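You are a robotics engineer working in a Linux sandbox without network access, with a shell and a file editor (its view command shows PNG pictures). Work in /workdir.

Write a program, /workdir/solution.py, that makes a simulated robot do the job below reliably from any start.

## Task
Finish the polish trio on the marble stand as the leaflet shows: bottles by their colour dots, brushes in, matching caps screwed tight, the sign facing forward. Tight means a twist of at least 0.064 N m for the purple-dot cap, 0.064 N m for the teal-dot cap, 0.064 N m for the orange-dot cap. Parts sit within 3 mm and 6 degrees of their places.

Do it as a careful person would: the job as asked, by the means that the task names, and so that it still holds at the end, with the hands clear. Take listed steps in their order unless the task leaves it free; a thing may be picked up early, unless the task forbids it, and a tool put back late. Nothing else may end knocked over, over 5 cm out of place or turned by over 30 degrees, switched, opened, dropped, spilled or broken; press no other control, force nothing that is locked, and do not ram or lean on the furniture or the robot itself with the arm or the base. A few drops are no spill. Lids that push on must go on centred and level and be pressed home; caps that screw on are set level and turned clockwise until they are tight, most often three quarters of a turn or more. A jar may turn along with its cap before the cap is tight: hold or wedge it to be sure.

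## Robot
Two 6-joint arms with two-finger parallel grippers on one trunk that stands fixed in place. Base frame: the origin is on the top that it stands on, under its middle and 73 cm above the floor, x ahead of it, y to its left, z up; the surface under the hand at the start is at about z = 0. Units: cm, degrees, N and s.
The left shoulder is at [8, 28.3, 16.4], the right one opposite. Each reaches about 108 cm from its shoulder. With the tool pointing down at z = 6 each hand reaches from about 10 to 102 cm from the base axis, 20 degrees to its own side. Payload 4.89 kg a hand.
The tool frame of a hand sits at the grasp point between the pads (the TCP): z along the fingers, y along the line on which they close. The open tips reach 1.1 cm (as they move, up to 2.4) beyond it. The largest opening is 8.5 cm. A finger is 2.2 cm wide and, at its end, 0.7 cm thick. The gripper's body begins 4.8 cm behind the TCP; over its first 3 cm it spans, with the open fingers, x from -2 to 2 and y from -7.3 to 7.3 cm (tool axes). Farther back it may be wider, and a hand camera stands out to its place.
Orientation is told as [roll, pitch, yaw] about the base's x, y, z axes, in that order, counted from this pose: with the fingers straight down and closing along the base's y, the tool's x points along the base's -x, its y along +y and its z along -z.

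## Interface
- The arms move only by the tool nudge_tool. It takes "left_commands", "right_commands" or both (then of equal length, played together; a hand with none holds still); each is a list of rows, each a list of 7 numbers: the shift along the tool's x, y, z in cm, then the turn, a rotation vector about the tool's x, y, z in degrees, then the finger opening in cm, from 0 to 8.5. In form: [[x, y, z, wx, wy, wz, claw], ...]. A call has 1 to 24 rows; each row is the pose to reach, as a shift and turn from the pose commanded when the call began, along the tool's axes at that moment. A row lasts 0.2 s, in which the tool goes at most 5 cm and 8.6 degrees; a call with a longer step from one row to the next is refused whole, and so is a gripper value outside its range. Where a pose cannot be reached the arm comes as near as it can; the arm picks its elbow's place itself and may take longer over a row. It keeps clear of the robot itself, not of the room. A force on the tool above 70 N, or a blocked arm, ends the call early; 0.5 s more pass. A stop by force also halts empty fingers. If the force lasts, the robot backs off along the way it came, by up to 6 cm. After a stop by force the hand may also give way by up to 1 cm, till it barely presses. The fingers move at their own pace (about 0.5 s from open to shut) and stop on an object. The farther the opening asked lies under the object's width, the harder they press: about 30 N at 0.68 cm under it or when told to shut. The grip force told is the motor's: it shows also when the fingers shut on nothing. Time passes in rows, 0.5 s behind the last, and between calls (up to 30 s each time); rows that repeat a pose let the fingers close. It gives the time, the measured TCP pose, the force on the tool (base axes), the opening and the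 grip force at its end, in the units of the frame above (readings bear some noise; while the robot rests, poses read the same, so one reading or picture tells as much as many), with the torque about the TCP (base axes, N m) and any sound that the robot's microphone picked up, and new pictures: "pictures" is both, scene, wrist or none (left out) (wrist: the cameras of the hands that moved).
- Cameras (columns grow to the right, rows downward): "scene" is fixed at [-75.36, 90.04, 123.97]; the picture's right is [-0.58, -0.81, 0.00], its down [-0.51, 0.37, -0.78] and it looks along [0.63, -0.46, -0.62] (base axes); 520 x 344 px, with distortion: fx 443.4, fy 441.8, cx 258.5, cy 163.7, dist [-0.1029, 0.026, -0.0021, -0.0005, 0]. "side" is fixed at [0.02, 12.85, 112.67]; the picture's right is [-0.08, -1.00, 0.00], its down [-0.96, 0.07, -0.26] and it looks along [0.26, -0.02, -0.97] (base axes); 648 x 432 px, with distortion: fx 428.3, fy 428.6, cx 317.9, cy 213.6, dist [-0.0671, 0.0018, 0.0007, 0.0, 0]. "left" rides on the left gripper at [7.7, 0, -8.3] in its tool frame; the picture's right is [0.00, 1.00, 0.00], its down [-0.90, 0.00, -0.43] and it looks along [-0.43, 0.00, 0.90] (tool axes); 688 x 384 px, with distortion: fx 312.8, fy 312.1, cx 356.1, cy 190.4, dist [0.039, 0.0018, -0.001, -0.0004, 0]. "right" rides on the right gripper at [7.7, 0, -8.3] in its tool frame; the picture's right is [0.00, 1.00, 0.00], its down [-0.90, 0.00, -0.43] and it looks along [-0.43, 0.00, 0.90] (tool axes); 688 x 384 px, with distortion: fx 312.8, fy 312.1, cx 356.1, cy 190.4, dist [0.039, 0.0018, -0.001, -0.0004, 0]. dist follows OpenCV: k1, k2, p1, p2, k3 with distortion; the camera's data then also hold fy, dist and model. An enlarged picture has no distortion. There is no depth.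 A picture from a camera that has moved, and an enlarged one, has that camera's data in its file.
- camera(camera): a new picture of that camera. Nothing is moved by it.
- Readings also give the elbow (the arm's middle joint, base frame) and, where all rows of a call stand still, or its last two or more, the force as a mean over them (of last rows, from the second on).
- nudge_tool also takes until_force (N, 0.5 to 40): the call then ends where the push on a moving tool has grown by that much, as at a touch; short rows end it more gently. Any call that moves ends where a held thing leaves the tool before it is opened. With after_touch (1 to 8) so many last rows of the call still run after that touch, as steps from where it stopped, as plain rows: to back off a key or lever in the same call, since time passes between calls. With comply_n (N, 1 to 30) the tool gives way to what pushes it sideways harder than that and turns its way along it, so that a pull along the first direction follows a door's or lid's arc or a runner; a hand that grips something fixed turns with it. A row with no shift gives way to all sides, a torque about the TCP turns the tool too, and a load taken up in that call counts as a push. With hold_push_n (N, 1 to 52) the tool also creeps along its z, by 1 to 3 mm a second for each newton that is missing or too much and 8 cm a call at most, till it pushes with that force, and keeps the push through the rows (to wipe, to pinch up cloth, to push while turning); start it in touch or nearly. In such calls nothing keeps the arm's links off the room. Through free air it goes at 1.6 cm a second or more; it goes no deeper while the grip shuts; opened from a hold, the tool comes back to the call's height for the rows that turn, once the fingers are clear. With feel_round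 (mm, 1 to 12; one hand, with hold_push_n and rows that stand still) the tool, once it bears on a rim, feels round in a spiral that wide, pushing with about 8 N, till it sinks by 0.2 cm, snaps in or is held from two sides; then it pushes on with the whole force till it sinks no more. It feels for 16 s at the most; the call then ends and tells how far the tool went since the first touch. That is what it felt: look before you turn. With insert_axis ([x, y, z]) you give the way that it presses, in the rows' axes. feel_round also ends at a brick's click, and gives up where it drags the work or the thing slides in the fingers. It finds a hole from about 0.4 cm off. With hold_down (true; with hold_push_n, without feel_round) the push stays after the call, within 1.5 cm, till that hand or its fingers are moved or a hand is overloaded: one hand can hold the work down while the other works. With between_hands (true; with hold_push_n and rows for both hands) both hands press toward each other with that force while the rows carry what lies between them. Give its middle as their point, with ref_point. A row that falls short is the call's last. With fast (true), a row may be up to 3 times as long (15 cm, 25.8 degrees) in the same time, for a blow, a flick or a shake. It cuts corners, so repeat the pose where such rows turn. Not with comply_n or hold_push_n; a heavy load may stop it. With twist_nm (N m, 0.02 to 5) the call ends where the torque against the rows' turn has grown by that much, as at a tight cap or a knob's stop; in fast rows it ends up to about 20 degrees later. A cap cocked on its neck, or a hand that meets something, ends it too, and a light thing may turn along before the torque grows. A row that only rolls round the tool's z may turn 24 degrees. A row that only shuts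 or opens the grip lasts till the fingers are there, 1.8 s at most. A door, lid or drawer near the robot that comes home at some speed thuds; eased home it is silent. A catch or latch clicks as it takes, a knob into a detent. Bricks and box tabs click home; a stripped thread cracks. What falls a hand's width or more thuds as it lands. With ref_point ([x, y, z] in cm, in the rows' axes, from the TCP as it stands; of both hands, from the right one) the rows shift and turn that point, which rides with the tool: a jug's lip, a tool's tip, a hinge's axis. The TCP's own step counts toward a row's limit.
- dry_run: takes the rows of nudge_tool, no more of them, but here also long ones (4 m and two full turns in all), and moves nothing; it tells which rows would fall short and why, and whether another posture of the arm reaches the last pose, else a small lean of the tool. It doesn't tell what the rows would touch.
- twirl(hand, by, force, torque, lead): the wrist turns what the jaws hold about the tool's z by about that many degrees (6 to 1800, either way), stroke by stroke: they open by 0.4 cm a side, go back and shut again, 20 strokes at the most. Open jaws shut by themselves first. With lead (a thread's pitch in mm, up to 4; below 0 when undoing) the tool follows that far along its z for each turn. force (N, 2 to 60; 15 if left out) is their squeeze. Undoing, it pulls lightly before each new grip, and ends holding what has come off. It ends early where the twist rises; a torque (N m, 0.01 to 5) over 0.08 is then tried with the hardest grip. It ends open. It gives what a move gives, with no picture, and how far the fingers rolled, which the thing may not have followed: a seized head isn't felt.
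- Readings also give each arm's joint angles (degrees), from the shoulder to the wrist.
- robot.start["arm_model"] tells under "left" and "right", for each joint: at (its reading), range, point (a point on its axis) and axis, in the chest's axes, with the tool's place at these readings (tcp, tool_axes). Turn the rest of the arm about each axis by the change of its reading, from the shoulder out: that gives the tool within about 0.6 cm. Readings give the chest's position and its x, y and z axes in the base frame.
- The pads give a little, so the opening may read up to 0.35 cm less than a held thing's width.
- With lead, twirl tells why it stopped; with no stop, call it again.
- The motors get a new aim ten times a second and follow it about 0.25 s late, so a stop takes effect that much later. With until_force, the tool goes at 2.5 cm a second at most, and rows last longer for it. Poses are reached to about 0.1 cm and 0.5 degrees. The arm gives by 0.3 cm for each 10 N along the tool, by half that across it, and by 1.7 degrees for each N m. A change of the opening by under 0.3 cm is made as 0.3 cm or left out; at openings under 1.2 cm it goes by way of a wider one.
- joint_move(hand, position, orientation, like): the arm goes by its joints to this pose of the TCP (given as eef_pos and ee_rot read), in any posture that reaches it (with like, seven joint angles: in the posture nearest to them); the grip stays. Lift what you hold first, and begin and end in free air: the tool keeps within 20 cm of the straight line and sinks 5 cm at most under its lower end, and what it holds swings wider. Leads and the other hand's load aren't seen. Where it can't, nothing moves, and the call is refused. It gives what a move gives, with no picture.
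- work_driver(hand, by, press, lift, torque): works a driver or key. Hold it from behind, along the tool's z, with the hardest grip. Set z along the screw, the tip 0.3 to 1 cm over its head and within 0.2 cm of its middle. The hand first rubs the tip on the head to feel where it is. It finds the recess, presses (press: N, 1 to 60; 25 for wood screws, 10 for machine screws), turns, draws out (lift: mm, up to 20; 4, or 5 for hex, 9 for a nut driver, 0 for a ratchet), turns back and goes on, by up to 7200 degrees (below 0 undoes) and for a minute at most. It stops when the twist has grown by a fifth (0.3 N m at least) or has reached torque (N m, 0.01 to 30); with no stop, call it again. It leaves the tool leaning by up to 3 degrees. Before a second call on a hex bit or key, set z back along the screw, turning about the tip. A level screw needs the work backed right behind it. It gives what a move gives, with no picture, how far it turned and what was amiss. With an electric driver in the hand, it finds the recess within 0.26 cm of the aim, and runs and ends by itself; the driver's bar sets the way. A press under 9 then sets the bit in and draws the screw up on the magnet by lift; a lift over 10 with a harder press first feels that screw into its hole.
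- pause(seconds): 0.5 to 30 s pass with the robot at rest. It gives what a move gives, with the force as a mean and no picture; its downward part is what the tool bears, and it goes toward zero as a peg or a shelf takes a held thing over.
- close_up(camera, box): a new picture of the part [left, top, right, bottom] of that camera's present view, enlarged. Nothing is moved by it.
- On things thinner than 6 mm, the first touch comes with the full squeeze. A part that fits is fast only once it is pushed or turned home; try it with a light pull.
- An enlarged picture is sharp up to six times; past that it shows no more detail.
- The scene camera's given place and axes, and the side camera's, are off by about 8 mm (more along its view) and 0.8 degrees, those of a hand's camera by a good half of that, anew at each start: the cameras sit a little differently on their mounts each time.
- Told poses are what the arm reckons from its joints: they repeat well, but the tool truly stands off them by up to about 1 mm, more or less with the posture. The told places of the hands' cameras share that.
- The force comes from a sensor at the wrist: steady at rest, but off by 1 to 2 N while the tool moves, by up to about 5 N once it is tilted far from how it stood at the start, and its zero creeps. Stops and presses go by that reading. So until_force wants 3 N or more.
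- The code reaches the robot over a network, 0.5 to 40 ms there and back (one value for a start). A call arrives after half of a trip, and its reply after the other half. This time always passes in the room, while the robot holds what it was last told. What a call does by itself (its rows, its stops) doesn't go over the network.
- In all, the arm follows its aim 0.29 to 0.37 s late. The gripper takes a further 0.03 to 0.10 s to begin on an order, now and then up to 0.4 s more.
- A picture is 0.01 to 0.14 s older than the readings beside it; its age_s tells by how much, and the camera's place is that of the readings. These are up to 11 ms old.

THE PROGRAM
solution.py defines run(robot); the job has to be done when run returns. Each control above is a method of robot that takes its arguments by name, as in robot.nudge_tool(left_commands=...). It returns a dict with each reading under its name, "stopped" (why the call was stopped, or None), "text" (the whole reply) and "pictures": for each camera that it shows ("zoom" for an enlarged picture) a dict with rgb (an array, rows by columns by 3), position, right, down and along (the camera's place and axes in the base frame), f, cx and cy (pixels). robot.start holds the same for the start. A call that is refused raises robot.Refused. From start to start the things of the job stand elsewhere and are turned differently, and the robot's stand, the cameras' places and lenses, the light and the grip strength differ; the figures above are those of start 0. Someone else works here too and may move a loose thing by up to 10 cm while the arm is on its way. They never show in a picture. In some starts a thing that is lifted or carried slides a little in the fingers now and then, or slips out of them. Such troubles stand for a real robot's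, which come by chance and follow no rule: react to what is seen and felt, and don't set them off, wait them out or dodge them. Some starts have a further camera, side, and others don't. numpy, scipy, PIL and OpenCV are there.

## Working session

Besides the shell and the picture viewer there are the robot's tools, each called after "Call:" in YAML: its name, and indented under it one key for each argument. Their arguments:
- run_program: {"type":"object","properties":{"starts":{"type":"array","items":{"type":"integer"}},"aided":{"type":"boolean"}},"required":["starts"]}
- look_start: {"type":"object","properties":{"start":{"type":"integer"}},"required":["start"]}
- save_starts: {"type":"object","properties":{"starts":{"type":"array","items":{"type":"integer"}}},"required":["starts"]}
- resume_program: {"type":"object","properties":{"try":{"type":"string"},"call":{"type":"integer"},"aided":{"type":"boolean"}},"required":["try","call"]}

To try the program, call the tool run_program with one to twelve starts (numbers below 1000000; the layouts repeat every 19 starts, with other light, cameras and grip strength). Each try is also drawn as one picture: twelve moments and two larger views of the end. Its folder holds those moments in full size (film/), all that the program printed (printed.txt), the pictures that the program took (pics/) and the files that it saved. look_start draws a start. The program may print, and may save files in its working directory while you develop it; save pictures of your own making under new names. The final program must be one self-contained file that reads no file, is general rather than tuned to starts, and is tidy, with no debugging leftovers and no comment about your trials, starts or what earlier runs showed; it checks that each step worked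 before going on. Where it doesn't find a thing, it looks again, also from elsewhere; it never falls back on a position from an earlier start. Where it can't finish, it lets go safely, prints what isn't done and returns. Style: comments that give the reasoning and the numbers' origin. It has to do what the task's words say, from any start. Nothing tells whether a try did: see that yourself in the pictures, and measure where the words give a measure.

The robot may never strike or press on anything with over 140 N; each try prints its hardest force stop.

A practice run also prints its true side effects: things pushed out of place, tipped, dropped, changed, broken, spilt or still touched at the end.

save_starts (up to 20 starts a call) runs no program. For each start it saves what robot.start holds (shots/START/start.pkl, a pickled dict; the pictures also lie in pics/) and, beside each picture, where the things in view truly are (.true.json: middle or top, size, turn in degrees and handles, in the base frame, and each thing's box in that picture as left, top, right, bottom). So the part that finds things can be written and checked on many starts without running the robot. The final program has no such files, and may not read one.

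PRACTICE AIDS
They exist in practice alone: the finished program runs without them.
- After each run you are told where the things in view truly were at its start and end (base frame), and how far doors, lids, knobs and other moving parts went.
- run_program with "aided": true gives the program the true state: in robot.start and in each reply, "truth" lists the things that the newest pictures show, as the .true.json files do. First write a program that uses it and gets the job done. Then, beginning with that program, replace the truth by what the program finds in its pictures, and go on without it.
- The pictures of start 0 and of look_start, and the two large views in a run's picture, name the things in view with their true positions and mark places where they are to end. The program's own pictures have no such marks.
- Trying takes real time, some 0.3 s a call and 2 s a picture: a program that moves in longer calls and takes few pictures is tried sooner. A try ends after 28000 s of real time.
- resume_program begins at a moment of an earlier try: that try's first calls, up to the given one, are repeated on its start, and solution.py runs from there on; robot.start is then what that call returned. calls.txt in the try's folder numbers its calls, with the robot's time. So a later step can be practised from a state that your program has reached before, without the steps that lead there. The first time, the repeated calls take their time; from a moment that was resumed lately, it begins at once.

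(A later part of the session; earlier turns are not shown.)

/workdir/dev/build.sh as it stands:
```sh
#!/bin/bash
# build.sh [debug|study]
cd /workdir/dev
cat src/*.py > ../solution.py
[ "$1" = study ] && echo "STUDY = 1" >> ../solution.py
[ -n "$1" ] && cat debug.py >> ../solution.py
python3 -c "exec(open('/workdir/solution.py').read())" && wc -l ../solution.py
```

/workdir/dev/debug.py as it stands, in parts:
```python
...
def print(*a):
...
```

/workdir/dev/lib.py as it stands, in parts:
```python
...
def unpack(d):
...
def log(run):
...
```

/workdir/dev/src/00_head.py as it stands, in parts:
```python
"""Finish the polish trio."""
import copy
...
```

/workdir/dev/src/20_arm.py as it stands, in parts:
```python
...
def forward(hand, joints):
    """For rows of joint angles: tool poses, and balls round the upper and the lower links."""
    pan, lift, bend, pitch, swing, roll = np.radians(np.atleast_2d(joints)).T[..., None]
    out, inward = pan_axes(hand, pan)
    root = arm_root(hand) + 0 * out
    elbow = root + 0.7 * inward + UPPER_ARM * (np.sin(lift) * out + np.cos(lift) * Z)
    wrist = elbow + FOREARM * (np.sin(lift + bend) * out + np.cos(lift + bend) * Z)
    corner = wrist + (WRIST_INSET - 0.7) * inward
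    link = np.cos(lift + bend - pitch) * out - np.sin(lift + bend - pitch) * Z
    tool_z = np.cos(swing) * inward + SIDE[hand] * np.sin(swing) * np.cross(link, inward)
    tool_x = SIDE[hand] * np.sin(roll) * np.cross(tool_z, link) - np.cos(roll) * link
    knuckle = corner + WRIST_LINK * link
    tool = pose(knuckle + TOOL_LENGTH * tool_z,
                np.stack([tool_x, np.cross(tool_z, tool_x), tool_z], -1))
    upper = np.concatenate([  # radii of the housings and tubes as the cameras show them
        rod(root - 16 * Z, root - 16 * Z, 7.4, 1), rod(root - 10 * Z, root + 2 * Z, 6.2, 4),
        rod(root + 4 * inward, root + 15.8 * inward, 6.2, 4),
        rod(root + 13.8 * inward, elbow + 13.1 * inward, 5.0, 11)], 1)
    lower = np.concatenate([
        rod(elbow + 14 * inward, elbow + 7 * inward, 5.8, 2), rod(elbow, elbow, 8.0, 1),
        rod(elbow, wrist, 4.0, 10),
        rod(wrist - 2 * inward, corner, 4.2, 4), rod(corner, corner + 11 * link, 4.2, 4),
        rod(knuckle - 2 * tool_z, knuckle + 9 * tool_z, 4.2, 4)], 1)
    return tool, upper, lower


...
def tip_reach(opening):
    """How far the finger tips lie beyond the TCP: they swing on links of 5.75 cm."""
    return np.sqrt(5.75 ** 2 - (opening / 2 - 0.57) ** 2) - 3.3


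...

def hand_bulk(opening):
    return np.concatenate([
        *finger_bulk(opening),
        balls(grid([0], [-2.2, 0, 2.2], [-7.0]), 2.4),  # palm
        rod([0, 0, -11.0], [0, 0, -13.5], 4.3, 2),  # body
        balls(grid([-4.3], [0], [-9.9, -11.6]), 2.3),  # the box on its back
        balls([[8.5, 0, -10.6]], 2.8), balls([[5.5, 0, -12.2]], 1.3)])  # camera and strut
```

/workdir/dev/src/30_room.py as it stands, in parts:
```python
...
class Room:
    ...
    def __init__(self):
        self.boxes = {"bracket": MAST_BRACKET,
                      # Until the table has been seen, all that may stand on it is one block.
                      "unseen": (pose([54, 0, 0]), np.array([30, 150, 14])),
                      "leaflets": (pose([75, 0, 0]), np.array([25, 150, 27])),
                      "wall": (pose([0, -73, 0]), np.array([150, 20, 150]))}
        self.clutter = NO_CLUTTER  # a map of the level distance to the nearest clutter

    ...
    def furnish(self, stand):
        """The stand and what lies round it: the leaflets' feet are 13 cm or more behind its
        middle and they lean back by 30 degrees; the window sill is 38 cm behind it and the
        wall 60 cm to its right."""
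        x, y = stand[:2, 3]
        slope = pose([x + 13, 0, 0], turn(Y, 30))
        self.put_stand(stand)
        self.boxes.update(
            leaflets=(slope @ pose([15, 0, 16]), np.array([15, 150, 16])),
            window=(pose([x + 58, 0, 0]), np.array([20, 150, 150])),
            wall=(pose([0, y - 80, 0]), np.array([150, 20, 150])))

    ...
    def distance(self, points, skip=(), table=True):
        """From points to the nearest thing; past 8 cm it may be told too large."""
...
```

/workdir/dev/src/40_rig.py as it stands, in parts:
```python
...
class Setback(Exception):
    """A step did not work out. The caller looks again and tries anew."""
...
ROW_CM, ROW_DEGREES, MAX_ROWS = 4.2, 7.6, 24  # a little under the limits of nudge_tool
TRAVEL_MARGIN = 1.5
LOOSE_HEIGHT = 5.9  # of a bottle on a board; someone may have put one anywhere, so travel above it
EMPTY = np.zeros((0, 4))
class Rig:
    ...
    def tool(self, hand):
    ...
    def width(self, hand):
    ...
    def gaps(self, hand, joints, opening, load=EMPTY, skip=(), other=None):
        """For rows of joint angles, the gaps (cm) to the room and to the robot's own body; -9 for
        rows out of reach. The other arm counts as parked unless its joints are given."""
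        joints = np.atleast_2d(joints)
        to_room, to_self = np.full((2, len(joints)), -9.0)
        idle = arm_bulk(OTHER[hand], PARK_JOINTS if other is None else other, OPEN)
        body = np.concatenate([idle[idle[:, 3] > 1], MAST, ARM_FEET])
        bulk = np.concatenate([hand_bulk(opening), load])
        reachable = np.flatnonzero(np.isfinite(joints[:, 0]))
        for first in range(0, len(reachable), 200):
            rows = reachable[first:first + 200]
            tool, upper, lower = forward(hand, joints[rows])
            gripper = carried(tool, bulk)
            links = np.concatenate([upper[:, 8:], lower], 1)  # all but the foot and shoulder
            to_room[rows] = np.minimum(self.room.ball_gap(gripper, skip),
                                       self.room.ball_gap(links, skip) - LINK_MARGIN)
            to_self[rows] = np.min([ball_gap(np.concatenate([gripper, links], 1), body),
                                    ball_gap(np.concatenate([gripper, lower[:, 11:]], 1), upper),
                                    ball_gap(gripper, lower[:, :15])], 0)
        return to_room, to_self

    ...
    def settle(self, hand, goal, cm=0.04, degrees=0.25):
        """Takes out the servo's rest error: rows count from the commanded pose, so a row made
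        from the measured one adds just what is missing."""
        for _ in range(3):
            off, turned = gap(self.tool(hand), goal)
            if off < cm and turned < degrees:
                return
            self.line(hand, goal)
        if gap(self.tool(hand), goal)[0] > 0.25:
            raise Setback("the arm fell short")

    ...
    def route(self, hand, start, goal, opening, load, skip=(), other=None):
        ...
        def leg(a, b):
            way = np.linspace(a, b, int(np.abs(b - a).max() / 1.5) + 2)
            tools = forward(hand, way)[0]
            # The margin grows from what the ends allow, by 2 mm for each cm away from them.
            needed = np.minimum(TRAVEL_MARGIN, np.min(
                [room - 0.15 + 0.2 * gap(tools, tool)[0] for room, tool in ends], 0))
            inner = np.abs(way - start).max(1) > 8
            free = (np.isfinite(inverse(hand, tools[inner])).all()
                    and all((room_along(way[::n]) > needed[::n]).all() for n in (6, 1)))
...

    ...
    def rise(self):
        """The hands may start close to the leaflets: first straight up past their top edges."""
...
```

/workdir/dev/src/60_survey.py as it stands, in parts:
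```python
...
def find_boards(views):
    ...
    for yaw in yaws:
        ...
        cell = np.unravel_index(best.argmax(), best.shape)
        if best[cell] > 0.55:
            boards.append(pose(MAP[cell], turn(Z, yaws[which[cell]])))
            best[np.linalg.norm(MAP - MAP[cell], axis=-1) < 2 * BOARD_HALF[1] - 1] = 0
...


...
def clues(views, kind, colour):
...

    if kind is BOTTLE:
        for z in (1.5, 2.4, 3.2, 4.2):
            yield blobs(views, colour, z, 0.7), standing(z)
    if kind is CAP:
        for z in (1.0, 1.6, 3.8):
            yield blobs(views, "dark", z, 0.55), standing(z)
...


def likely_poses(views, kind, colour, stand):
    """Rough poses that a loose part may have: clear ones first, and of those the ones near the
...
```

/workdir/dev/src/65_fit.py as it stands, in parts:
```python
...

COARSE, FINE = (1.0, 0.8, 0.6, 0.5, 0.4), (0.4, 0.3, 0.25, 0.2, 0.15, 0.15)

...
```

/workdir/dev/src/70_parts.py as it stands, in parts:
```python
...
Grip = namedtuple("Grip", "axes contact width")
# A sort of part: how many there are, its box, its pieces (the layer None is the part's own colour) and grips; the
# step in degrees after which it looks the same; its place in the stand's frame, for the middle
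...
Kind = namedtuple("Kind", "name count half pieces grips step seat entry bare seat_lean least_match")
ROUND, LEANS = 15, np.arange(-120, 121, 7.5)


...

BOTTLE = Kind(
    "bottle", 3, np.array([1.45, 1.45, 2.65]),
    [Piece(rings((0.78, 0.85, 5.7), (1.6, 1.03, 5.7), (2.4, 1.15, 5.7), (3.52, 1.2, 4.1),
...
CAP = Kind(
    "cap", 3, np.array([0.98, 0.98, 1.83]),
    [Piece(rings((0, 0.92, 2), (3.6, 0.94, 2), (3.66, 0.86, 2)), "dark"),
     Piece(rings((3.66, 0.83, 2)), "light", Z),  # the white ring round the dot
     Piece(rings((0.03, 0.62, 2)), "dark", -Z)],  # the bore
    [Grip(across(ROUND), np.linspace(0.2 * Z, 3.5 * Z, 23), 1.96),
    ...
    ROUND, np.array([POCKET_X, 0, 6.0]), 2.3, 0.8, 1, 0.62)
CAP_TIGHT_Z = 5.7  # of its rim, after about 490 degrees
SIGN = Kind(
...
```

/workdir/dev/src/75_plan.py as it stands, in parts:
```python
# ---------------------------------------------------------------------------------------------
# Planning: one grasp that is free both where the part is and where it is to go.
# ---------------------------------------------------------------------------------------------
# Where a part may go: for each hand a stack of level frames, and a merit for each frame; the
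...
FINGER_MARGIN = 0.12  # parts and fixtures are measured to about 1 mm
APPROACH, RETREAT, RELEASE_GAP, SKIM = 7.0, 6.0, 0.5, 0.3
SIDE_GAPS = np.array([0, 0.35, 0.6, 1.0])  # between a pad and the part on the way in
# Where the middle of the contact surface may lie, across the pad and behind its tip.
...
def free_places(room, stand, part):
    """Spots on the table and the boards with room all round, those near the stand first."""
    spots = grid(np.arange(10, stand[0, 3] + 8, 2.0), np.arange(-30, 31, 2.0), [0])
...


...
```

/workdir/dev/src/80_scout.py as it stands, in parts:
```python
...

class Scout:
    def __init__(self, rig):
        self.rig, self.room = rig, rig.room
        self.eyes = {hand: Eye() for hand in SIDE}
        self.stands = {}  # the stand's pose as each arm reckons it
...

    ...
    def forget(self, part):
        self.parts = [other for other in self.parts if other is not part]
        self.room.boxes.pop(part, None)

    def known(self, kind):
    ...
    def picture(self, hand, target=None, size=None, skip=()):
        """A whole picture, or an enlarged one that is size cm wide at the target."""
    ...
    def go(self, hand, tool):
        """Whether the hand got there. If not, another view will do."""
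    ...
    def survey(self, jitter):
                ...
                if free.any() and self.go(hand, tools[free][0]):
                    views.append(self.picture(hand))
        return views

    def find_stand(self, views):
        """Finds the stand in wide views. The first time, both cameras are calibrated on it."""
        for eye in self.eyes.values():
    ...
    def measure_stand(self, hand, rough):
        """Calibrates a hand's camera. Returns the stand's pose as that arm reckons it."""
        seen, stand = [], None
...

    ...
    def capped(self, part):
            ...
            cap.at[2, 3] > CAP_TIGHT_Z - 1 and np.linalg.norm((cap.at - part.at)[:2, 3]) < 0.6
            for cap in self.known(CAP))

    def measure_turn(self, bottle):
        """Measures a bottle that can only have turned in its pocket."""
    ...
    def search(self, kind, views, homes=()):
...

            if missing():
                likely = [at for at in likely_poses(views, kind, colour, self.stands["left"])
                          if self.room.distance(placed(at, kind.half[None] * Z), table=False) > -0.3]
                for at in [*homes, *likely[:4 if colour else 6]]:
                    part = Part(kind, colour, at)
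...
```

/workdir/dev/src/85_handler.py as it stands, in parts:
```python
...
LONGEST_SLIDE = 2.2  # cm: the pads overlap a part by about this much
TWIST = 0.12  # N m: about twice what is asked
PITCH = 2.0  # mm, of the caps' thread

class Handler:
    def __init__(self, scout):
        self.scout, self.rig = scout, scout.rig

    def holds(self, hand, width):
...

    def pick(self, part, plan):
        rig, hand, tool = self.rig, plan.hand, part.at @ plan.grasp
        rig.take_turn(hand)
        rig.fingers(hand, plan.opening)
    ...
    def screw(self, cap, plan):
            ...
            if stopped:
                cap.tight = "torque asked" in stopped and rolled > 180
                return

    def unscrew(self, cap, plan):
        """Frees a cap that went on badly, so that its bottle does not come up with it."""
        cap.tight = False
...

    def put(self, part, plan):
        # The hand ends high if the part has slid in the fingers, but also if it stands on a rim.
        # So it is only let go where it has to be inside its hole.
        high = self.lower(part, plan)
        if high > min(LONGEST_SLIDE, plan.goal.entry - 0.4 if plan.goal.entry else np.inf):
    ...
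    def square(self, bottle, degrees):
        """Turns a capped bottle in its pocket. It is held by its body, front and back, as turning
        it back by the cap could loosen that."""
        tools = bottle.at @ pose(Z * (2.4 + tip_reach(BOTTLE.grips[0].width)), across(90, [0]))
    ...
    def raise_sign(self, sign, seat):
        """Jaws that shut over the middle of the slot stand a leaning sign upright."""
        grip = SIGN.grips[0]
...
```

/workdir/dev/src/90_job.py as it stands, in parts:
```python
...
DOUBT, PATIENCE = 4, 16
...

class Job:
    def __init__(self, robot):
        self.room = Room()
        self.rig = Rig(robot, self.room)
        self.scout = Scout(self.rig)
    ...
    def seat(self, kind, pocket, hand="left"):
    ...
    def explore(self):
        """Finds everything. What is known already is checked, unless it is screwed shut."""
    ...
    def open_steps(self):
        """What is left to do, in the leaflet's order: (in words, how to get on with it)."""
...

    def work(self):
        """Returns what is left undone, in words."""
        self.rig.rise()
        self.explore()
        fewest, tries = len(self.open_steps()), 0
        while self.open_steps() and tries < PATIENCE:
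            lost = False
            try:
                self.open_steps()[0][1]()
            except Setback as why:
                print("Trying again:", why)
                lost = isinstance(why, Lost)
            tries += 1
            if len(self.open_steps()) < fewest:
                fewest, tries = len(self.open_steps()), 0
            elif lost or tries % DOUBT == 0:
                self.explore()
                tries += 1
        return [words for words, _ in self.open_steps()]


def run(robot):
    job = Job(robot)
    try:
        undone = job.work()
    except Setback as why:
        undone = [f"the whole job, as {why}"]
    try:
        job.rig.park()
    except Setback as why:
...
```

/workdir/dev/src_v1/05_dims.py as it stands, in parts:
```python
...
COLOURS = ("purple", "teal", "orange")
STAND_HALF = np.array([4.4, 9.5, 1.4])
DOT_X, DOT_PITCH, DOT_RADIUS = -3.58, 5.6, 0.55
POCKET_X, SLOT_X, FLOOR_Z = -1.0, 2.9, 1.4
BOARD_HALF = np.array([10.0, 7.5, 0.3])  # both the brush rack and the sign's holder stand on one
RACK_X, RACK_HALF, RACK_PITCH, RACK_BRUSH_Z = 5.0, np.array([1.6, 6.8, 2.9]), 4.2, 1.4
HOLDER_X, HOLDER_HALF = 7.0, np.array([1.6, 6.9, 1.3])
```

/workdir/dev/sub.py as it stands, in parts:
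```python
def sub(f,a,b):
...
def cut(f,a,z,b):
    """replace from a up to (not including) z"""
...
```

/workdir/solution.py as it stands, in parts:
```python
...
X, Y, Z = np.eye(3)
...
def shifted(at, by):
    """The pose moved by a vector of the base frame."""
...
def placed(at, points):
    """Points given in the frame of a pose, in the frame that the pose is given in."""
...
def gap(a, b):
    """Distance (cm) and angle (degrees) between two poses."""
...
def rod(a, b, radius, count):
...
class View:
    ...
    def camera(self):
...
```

```bash
cd /workdir; ls dev pics | head -120 | tr '\n' ' '; cat > /tmp/t.py <<'EOF'
exec(open('/workdir/dev/lib.py').read())
L=log('024_start21')
S=[e for e in L if e['tag']=='survey'][0]
# rectify the leaflet from start pictures / survey views
ims=[]
for e in L:
    if e['tag']=='fit' and e['kind']=='bottle' and e['q']>.85 and len(ims)<9:
        for v in e['views'][:3]:
            u=unpack(v); h,w=u.rgb.shape[:2]; ims.append(cv2.resize(u.rgb[:,w//2-h//2:w//2+h//2],(330,330)))
im=np.vstack([np.hstack(ims[i:i+3]) for i in (0,3,6)])
cv2.imwrite('/tmp/b.png',im[...,::-1])
EOF
python3 /tmp/t.py
```

```text
dev: NOTES.md a.png b.png base.py bfit.pkl build.sh cal0.py collect.py data.py debug.py exp_head.py fault.py kin0.py lib.py m0.png m1.png m2.png mm.py mock.py mont.py plan_test.py post.py shape.py shape2.py show.sh src src_v1 sub.py sum.py summ.py t.py t2.py  pics: 
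```

View /tmp/b.png

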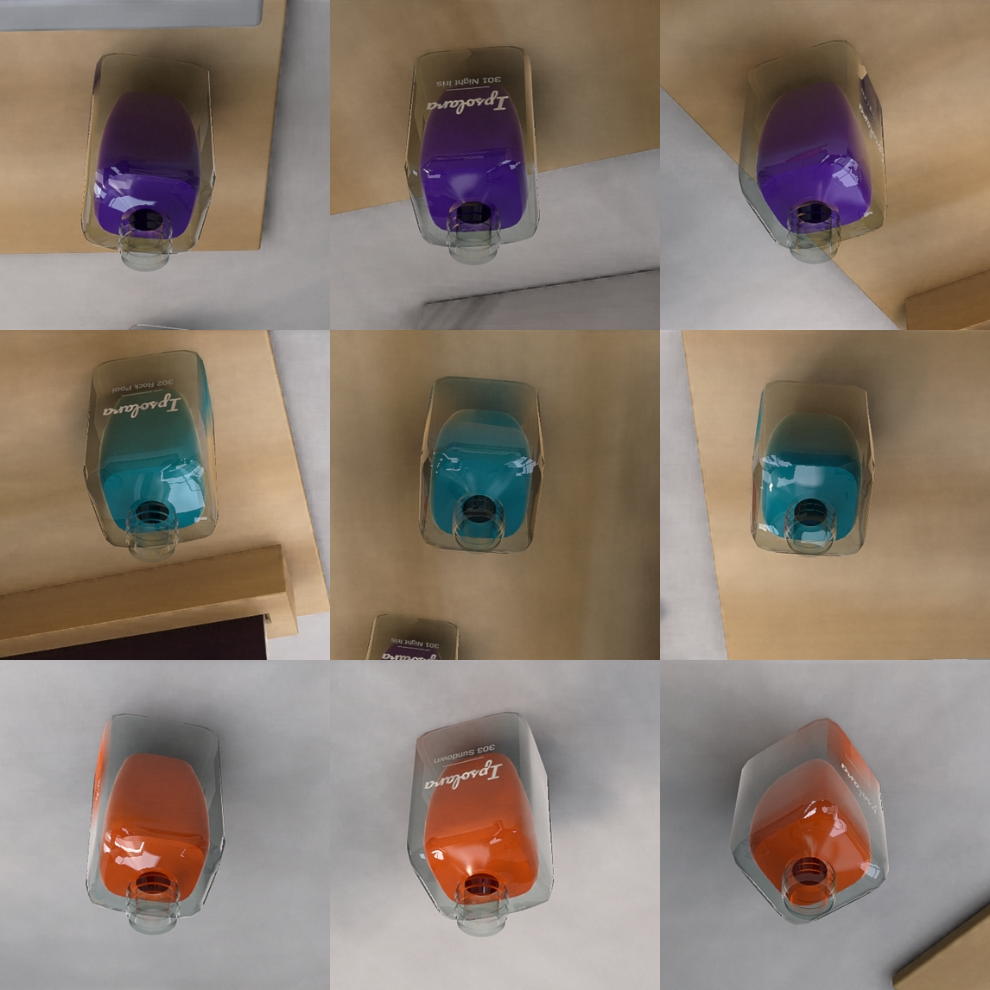

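```bash
cd /workdir; for r in runs/002_* runs/003_* runs/004_* runs/005_*; do echo $r $(ls $r/pics | grep -c zoom.png) $(ls $r/*.png | xargs -n1 basename | tr '\n' ' '); done; ls runs/003_start0/pics | grep png | tr '\n' ' '; grep -n -i "leaflet" runs/003_start0/solution.py runs/004_start0/solution.py | head
```

```text
runs/002_start13 0
runs/003_start0 8 film.png
runs/004_start0 15 film.png
runs/005_start0 30 film.png
000_left.png 000_right.png 000_scene.png 000_side.png 003_right.png 004_zoom.png 006_right.png 007_zoom.png 010_right.png 011_zoom.png 013_right.png 015_right.png 016_zoom.png 019_right.png 020_zoom.png 022_right.png 023_zoom.png 028_left.png 030_left.png 031_zoom.png 034_left.png 035_zoom.png ls: cannot access 'runs/002_start13/*.png': No such file or directory
basename: missing operand
Try 'basename --help' for more information.
```

```bash
cd /workdir; python3 - <<'EOF'
import cv2,glob,numpy as np
f=sorted(glob.glob('runs/003_start0/pics/*zoom.png'))
ims=[cv2.resize(cv2.imread(x),(344,192)) for x in f]
for i,x in zip(ims,f): cv2.putText(i,x[-12:-9],(5,20),0,.7,(0,0,255),2)
cv2.imwrite('/tmp/b.png',np.vstack([np.hstack(ims[:4]),np.hstack(ims[4:8])]))
EOF
```

```text
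(no output)
```

View /tmp/b.png

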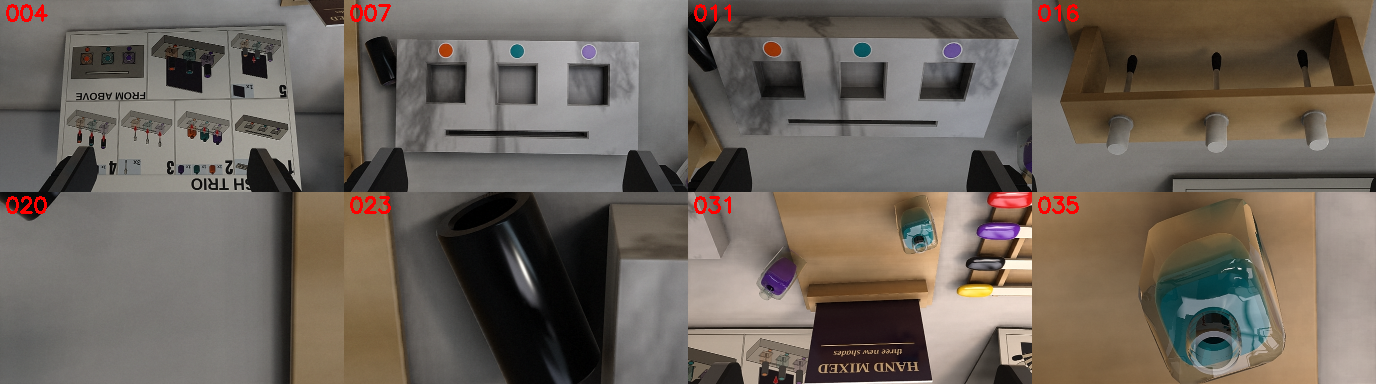

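```bash
cd /workdir; python3 - <<'EOF'
import cv2,numpy as np
im=cv2.imread('runs/003_start0/pics/004_zoom.png'); print(im.shape)
h,w=im.shape[:2]
im=cv2.rotate(im[int(h*.12):,int(w*.15):int(w*.87)],cv2.ROTATE_180)
cv2.imwrite('/tmp/b.png',cv2.convertScaleAbs(cv2.resize(im,None,fx=1300/im.shape[1],fy=1300/im.shape[1],interpolation=cv2.INTER_CUBIC),alpha=1.6))
EOF
```

```text
(382, 688, 3)
```

View /tmp/b.png

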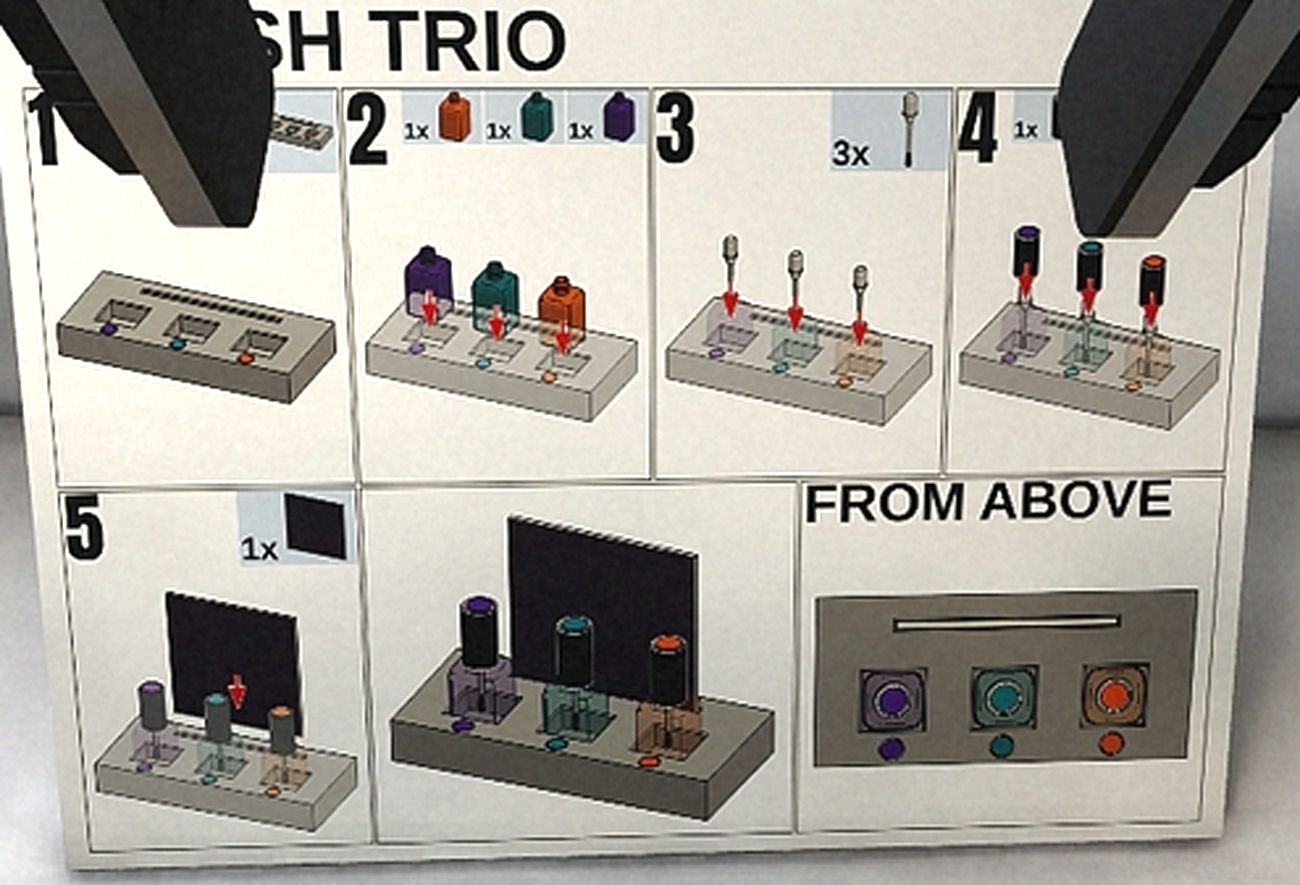

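```bash
cd /workdir; dev/build.sh; awk 'length>100{print FILENAME": "FNR": "length}' dev/src/*.py; python3 -m pyflakes solution.py 2>&1 | head; python3 - <<'EOF'
import ast,re,collections
s=open('/workdir/solution.py').read(); t=ast.parse(s)
names=set()
for n in ast.walk(t):
    if isinstance(n,(ast.FunctionDef,ast.ClassDef)): names.add(n.name)
    if isinstance(n,ast.Name) and isinstance(n.ctx,ast.Store): names.add(n.id)
    if isinstance(n,ast.Attribute) and isinstance(n.ctx,ast.Store): names.add(n.attr)
    if isinstance(n,ast.arg): names.add(n.arg)
loads=collections.Counter([n.id for n in ast.walk(t) if isinstance(n,ast.Name) and isinstance(n.ctx,ast.Load)]+[n.attr for n in ast.walk(t) if isinstance(n,ast.Attribute) and isinstance(n.ctx,ast.Load)])
print('unused',[n for n in names if not loads[n]])
for f in ast.walk(t):
    if isinstance(f,ast.FunctionDef):
        st={n.id for n in ast.walk(f) if isinstance(n,ast.Name) and isinstance(n.ctx,ast.Store)}|{a.arg for a in f.args.args}
        ld={n.id for n in ast.walk(f) if isinstance(n,ast.Name) and isinstance(n.ctx,ast.Load)}
        if st-ld-{'_','self'}: print(f.name,st-ld)
print([f.name for f in ast.walk(t) if isinstance(f,(ast.FunctionDef,ast.ClassDef)) and not ast.get_docstring(f) and f.end_lineno-f.lineno>5])
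EOF
cat dev/src/90_job.py | sed -n 52,75p; sed -n '/def inspect/,/def capped/p' dev/src/80_scout.py
```

```text
1919 ../solution.py
dev/src/70_parts.py: 7: 114
dev/src/80_scout.py: 272: 101
python3.13: No module named pyflakes
unused ['__str__', '_', 'run', '__init__']
['hand_bulk', 'Scout', 'Handler', 'Job', 'run', '__init__', '__init__', '__init__', 'pick', 'put', 'leg']

    def explore(self):
        """Finds everything. What is known already is checked, unless it is screwed shut."""
        scout, doubted = self.scout, list(self.scout.parts)
        for attempt in range(3):
            views = scout.survey(jitter=3 if attempt or doubted else 0)
            try:
                scout.find_stand(views)
                scout.find_fixtures(views)
                break
            except Setback as why:
                print("Looking again:", why)
        if scout.rack is None:
            raise Setback("the stand or the boards were not found")
        self.room.clutter = NO_CLUTTER
        for part in sorted(doubted, key=lambda part: part.kind is not CAP):
            if not (part.tight or scout.capped(part)):
                scout.inspect(part)
        for kind, homes in ((SIGN, sign_homes(scout.holder)), (BOTTLE, []), (CAP, []),
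                            (BRUSH, brush_homes(scout.rack))):
            seats = [self.seat(kind, pocket) for pocket in self.empty(kind)
                     if doubted and (kind is SIGN or self.seated(BOTTLE, pocket))]
            scout.search(kind, views, homes + seats)
        scout.map_clutter(views)
    def inspect(self, part, hand=None):
        """Measures a part from close by. If it is not seen, it is forgotten; but the arms keep
        clear of where a tall one was till all of its kind have been found."""
        tall = part in self.parts and part.middle[2] + part.kind.half[2] > LOOSE_HEIGHT + 1
        self.note(part)
        skip = [part, *self.missed]
        target = placed(part.at, part.kind.pieces[0].points).mean(0)
        hand = hand or self.best_hand(target, skip)
        if part.kind is SIGN:
            how = dict(size=27, distances=[28], slants=(32, 45), facing=-part.at[:3, 0])
        else:
            how = dict(size=15)
        views, margin, trial = [], -1, part
        for count in (3, 1, 1):  # more views unless it is clearly there or clearly not
            views += self.look(hand, target, count=count, skip=skip, earlier=views, **how)
            if len(views) < 2:
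                continue
            trial = copy.copy(part)
            margin = trial.fit(views, self.room.support(target)) - part.kind.least_match
            if margin < -0.15 or margin > 0.15 and (trial.colour or part.kind is not CAP):
                break
        self.forget(part)
        if margin < 0 or any(np.linalg.norm(other.middle - trial.middle) < 0.7
                             for other in self.known(part.kind)):
            if tall:
                self.missed.append(part)
                self.room.boxes[part] = part.box
            return False
        part.at, part.colour, part.hand = trial.at, trial.colour, hand
        self.note(part)
        for other in self.missed:
            if len(self.known(other.kind)) >= other.kind.count:
                self.forget(other)
        return True

    def capped(self, part):
```

```bash
cd /workdir; cat > /tmp/e7.py <<'EOF'
import sys; sys.path.insert(0,'/workdir/dev')
from sub import *
sub('00_head.py','''"""Finish the polish trio."""''','''"""Finishes the polish trio in the leaflet's order: bottles, brushes, caps, then the sign.

The hands' cameras survey the table and are calibrated on the stand's three dots. Each part is
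measured from close by, moved with a grasp that is free both where it is and where it goes, and
measured again. A part that lies is first stood up on a free place. What is left to do always
follows from what was last seen, so a part that has been moved, has slipped or did not go in is
looked for and taken again. One arm works while the other is parked.

Units are cm, degrees and N, and places are in the base frame unless a comment says otherwise.
"""''')
sub('05_dims.py','''STAND_HALF = np.array([4.4, 9.5, 1.4])
DOT_X, DOT_PITCH, DOT_RADIUS = -3.58, 5.6, 0.55
POCKET_X, SLOT_X, FLOOR_Z = -1.0, 2.9, 1.4
BOARD_HALF = np.array([10.0, 7.5, 0.3])  # both the brush rack and the sign's holder stand on one
''','''STAND_HALF = np.array([4.4, 9.5, 1.4])  # boxes are given by their half sizes
DOT_X, DOT_PITCH, DOT_RADIUS = -3.58, 5.6, 0.55  # one dot in front of each pocket
POCKET_X, SLOT_X, FLOOR_Z = -1.0, 2.9, 1.4  # the pockets and the slot are equally deep
# The brush rack and the sign's holder each stand across one end (+x) of a wooden board.
BOARD_HALF = np.array([10.0, 7.5, 0.3])
''')
sub('20_arm.py','''def hand_bulk(opening):
''','''def hand_bulk(opening):
    """Balls round the gripper in the tool's frame, from its told sizes and from pictures."""
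''')
sub('20_arm.py','''    lower = np.concatenate([
''','''    lower = np.concatenate([  # the large ball takes in the rim of the elbow's outer cover
''')
sub('20_arm.py','''        rod(elbow, wrist, 4.0, 10),
        rod(wrist - 2 * inward, corner, 4.2, 4), rod(corner, corner + 11 * link, 4.2, 4),
        rod(knuckle - 2 * tool_z, knuckle + 9 * tool_z, 4.2, 4)], 1)''','''        rod(elbow, wrist, 4.0, 10), rod(wrist - 2 * inward, corner, 4.2, 4),
        rod(corner, corner + 11 * link, 4.2, 4),
        rod(knuckle - 2 * tool_z, knuckle + 9 * tool_z, 4.2, 4)], 1)''')
sub('20_arm.py','''    """How far the finger tips lie beyond the TCP: they swing on links of 5.75 cm."""''','''    """How far the finger tips lie beyond the TCP. They swing on links of 5.75 cm, which gives the
    told 1.1 cm when open and 2.4 cm when shut."""''')
sub('30_room.py','''        """The stand and what lies round it: the leaflets' feet are 13 cm or more behind its
        middle and they lean back by 30 degrees; the window sill is 38 cm behind it and the
        wall 60 cm to its right."""''','''        """The stand and the workplace round it, as pictures show it: the leaflets' feet are 13 cm
        or more behind its middle and they lean back by 30 degrees; the window sill is 38 cm
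        behind it and the wall 60 cm to its right."""''')
sub('30_room.py','''                      # Until the table has been seen, all that may stand on it is one block.
''','''                      # Until the table has been seen, all that may stand on it is one block, and
                      # the leaflets and the wall are taken to be as near as they can be.
''')
sub('40_rig.py','''TRAVEL_MARGIN = 1.5
''','''TRAVEL_MARGIN = 1.5  # cm: the arm follows late, and so cuts the corners of its way
''')
sub('40_rig.py','''        for first in range(0, len(reachable), 200):''','''        for first in range(0, len(reachable), 200):  # in batches, to spare memory''')
sub('40_rig.py','''        if gap(self.tool(hand), goal)[0] > 0.25:
            raise''','''        if gap(self.tool(hand), goal)[0] > 0.25:  # poses are reached to about 0.1 cm
            raise''')
sub('40_rig.py','''            inner = np.abs(way - start).max(1) > 8
''','''            inner = np.abs(way - start).max(1) > 8  # the arm may begin outside its usual range
''')
sub('60_survey.py','''        if best[cell] > 0.55:
''','''        if best[cell] > 0.55:  # a bare board would score 1
''')
sub('60_survey.py','''    if kind is BOTTLE:
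        for z in (1.5''','''    if kind is BOTTLE:  # the polish, at the heights that its middle may have
        for z in (1.5''')
sub('60_survey.py','''    if kind is CAP:
        for z in (1.0''','''    if kind is CAP:  # the black body, or the dot on top of one that stands
        for z in (1.0''')
sub('65_fit.py','''COARSE, FINE = (1.0''','''# The reaches of the rounds, from the error of a wide view down to two pixels of a close one.
COARSE, FINE = (1.0''')
cut('70_parts.py','''# A sort of part:''','''Kind = ''','''# A sort of part: how many there are; its box, its pieces (the layer None is the part's own colour)
# and its grips; the step in degrees after which it looks the same; its place in the stand's frame,
# for the middle pocket; how deep it goes in there, and how much of it the fingers have to leave
# bare for that; how far the hand may lean meanwhile; and the least match of its outline, which
# lies between that of a real one and that of any look-alike.
''')
sub('70_parts.py','''ROUND, LEANS = 15, np.arange(-120, 121, 7.5)
''','''ROUND, LEANS = 15, np.arange(-120, 121, 7.5)  # the degrees in which grasps are sampled
''')
sub('70_parts.py','''BOTTLE = Kind(
''','''# The leaflet asks for no side of a bottle to face forward, so any quarter turn will do.
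BOTTLE = Kind(
''')
sub('70_parts.py','''CAP_TIGHT_Z = 5.7  # of its rim, after about 490 degrees''','''CAP_TIGHT_Z = 5.7  # of its rim, after one and a half turns of 2 mm''')
sub('75_plan.py','''# Planning: one grasp that is free both where the part is and where it is to go.
''','''# Planning: one grasp that is free both where the part is and where it is to go. Scores only rank
# what is possible; their weights make a few millimetres of room worth a like share of pad contact.
''')
sub('75_plan.py','''APPROACH, RETREAT, RELEASE_GAP, SKIM = 7.0, 6.0, 0.5, 0.3
''','''APPROACH, RETREAT = 7.0, 6.0  # along the fingers: more than they overlap any part
RELEASE_GAP = 0.5  # between each pad and a part that has been let go
SKIM = 0.3  # how far a part is raised for a sidestep
''')
sub('75_plan.py','''    """Spots on the table and the boards with room all round, those near the stand first."""''','''    """Level spots on the table and the boards with room all round for a part (2.6 cm) and the
    fingers (3.5 cm), those near the stand first."""''')
sub('80_scout.py','''class Scout:
''','''class Scout:
    """Takes the pictures, and keeps the room's model and the list of parts up to date."""

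''')
sub('80_scout.py','''        self.parts = [other for other in self.parts if other is not part]
''','''        self.parts = [other for other in self.parts if other is not part]
        self.missed = [other for other in self.missed if other is not part]
''')
sub('80_scout.py','''                    views.append(self.picture(hand))
        return views
''','''                    views.append(self.picture(hand))
        if not views:
            raise Setback("neither hand gets above the table")
        return views
''')
sub('80_scout.py','''        """Calibrates a hand's camera. Returns the stand's pose as that arm reckons it."""''','''        """Calibrates a hand's camera on five views or more, till the misfit is within the arm's own
        error. Returns the stand's pose as that arm reckons it."""''')
sub('80_scout.py','''        self.forget(part)
        if margin < 0 or any(np.linalg.norm(other.middle - trial.middle) < 0.7
                             for other in self.known(part.kind)):
''','''        if margin < 0 and part.tight:  # a cap that was felt to go tight can be nowhere else
            return True
        self.forget(part)
        if margin < 0 or any(np.linalg.norm(other.middle - trial.middle) < 0.7  # the same one
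                             for other in self.known(part.kind)):
''')
sub('80_scout.py','''            for cap in self.known(CAP))

    def measure_turn''','''            for cap in self.parts + self.missed if cap.kind is CAP)

    def measure_turn''')
sub('80_scout.py','''                likely = [at for at in likely_poses(views, kind, colour, self.stands["left"])
                          if self.room.distance(placed(at, kind.half[None] * Z), table=False) > -0.3]
''','''                likely = likely_poses(views, kind, colour, self.stands["left"])
                likely = [at for at in likely  # not inside something else
                          if self.room.distance(placed(at, Z[None] * kind.half), (), False) > -0.3]
''')
sub('85_handler.py','''class Handler:
''','''class Handler:
    """Every move near a thing is guarded by force, and every grip is checked by its width."""

''')
sub('85_handler.py','''    def pick(self, part, plan):
''','''    def pick(self, part, plan):
        """Takes a last look, as someone may have moved the part meanwhile; grips and lifts it."""
''')
sub('85_handler.py','''    def put(self, part, plan):
        # The hand ends high if the part has slid in the fingers, but also if it stands on a rim.
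        # So it is only let go where it has to be inside its hole.
''','''    def put(self, part, plan):
        """The hand ends high if the part has slid in the fingers, but also if it stands on a rim.
        So it is only let go where it has to be inside its hole, by 0.4 cm or more."""
''')
sub('85_handler.py','''                cap.tight = "torque asked" in stopped and rolled > 180
                return
''','''                cap.tight = "torque asked" in stopped and rolled > 180
                break
        if cap.tight:
            cap.at = shifted(cap.at, Z * (CAP_TIGHT_Z - CAP.seat[2]))
''')
sub('85_handler.py','''TWIST = 0.12  # N m: about twice what is asked''','''TWIST = 0.12  # N m: about twice the 0.064 that is asked''')
sub('85_handler.py','''        it back by the cap could loosen that."""''','''        it back by the cap could loosen that. The tips stay 1 cm above the pocket's rim."""''')
sub('85_handler.py','''        """Jaws that shut over the middle of the slot stand a leaning sign upright."""''','''        """Jaws that shut over the middle of the slot stand a leaning sign upright. They come in
        wider than the 1 cm by which its top leans, and stay 1 cm above the caps."""''')
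sub('90_job.py','''class Job:
''','''class Job:
    """Decides what to do next from what was last seen."""

''')
cut('90_job.py','''    def work(self):''',None,'''    def work(self):
        self.rig.rise()
        self.explore()
        fewest, tries = len(self.open_steps()), 0
        while self.open_steps() and tries < PATIENCE:
            lost = False
            try:
                self.open_steps()[0][1]()
            except Setback as why:
                print("Trying again:", why)
                lost = isinstance(why, Lost)
            tries += 1
            if len(self.open_steps()) < fewest:
                fewest, tries = len(self.open_steps()), 0
            elif self.open_steps() and (lost or tries % DOUBT == 0):
                self.explore()
                tries += 1


def run(robot):
    job = Job(robot)
    for stage in (job.work, job.rig.park):  # the hands are empty after every step
        try:
            stage()
        except Setback as why:
            print("Stopping:", why)
    undone = [words for words, _ in job.open_steps()] if job.scout.stands else ["the whole job"]
    print("Not done: " + "; ".join(undone) if undone else "The polish trio is finished.")
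''')
sub('90_job.py','''            elif self.open_steps() and (lost or tries % DOUBT == 0):''','''            elif lost or tries % DOUBT == 0:''')
EOF
python3 /tmp/e7.py; dev/build.sh; awk 'length>100{print FILENAME": "FNR": "length}' dev/src/*.py; grep -n -i "start [0-9]\|trial\|runs\|debug\|todo\|truth" solution.py
```

```text
1951 ../solution.py
420:        """Runs the tool through the poses. Returns why it stopped early, or None."""
1483:        views, margin, trial = [], -1, part
1488:            trial = copy.copy(part)
1489:            margin = trial.fit(views, self.room.support(target)) - part.kind.least_match
1490:            if margin < -0.15 or margin > 0.15 and (trial.colour or part.kind is not CAP):
1495:        if margin < 0 or any(np.linalg.norm(other.middle - trial.middle) < 0.7  # the same one
1501:        part.at, part.colour, part.hand = trial.at, trial.colour, hand
```

```bash
cd /workdir; sed -i 's/\btrial\b/seen/g' dev/src/80_scout.py; sed -n '/def inspect/,/def capped/p' dev/src/80_scout.py | grep -n "seen"; dev/build.sh; cp solution.py dev/v1_clean.py
```

```text
2:        """Measures a part from close by. If it is not seen, it is forgotten; but the arms keep
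13:        views, margin, seen = [], -1, part
18:            seen = copy.copy(part)
19:            margin = seen.fit(views, self.room.support(target)) - part.kind.least_match
20:            if margin < -0.15 or margin > 0.15 and (seen.colour or part.kind is not CAP):
25:        if margin < 0 or any(np.linalg.norm(other.middle - seen.middle) < 0.7  # the same one
31:        part.at, part.colour, part.hand = seen.at, seen.colour, hand
1951 ../solution.py
```

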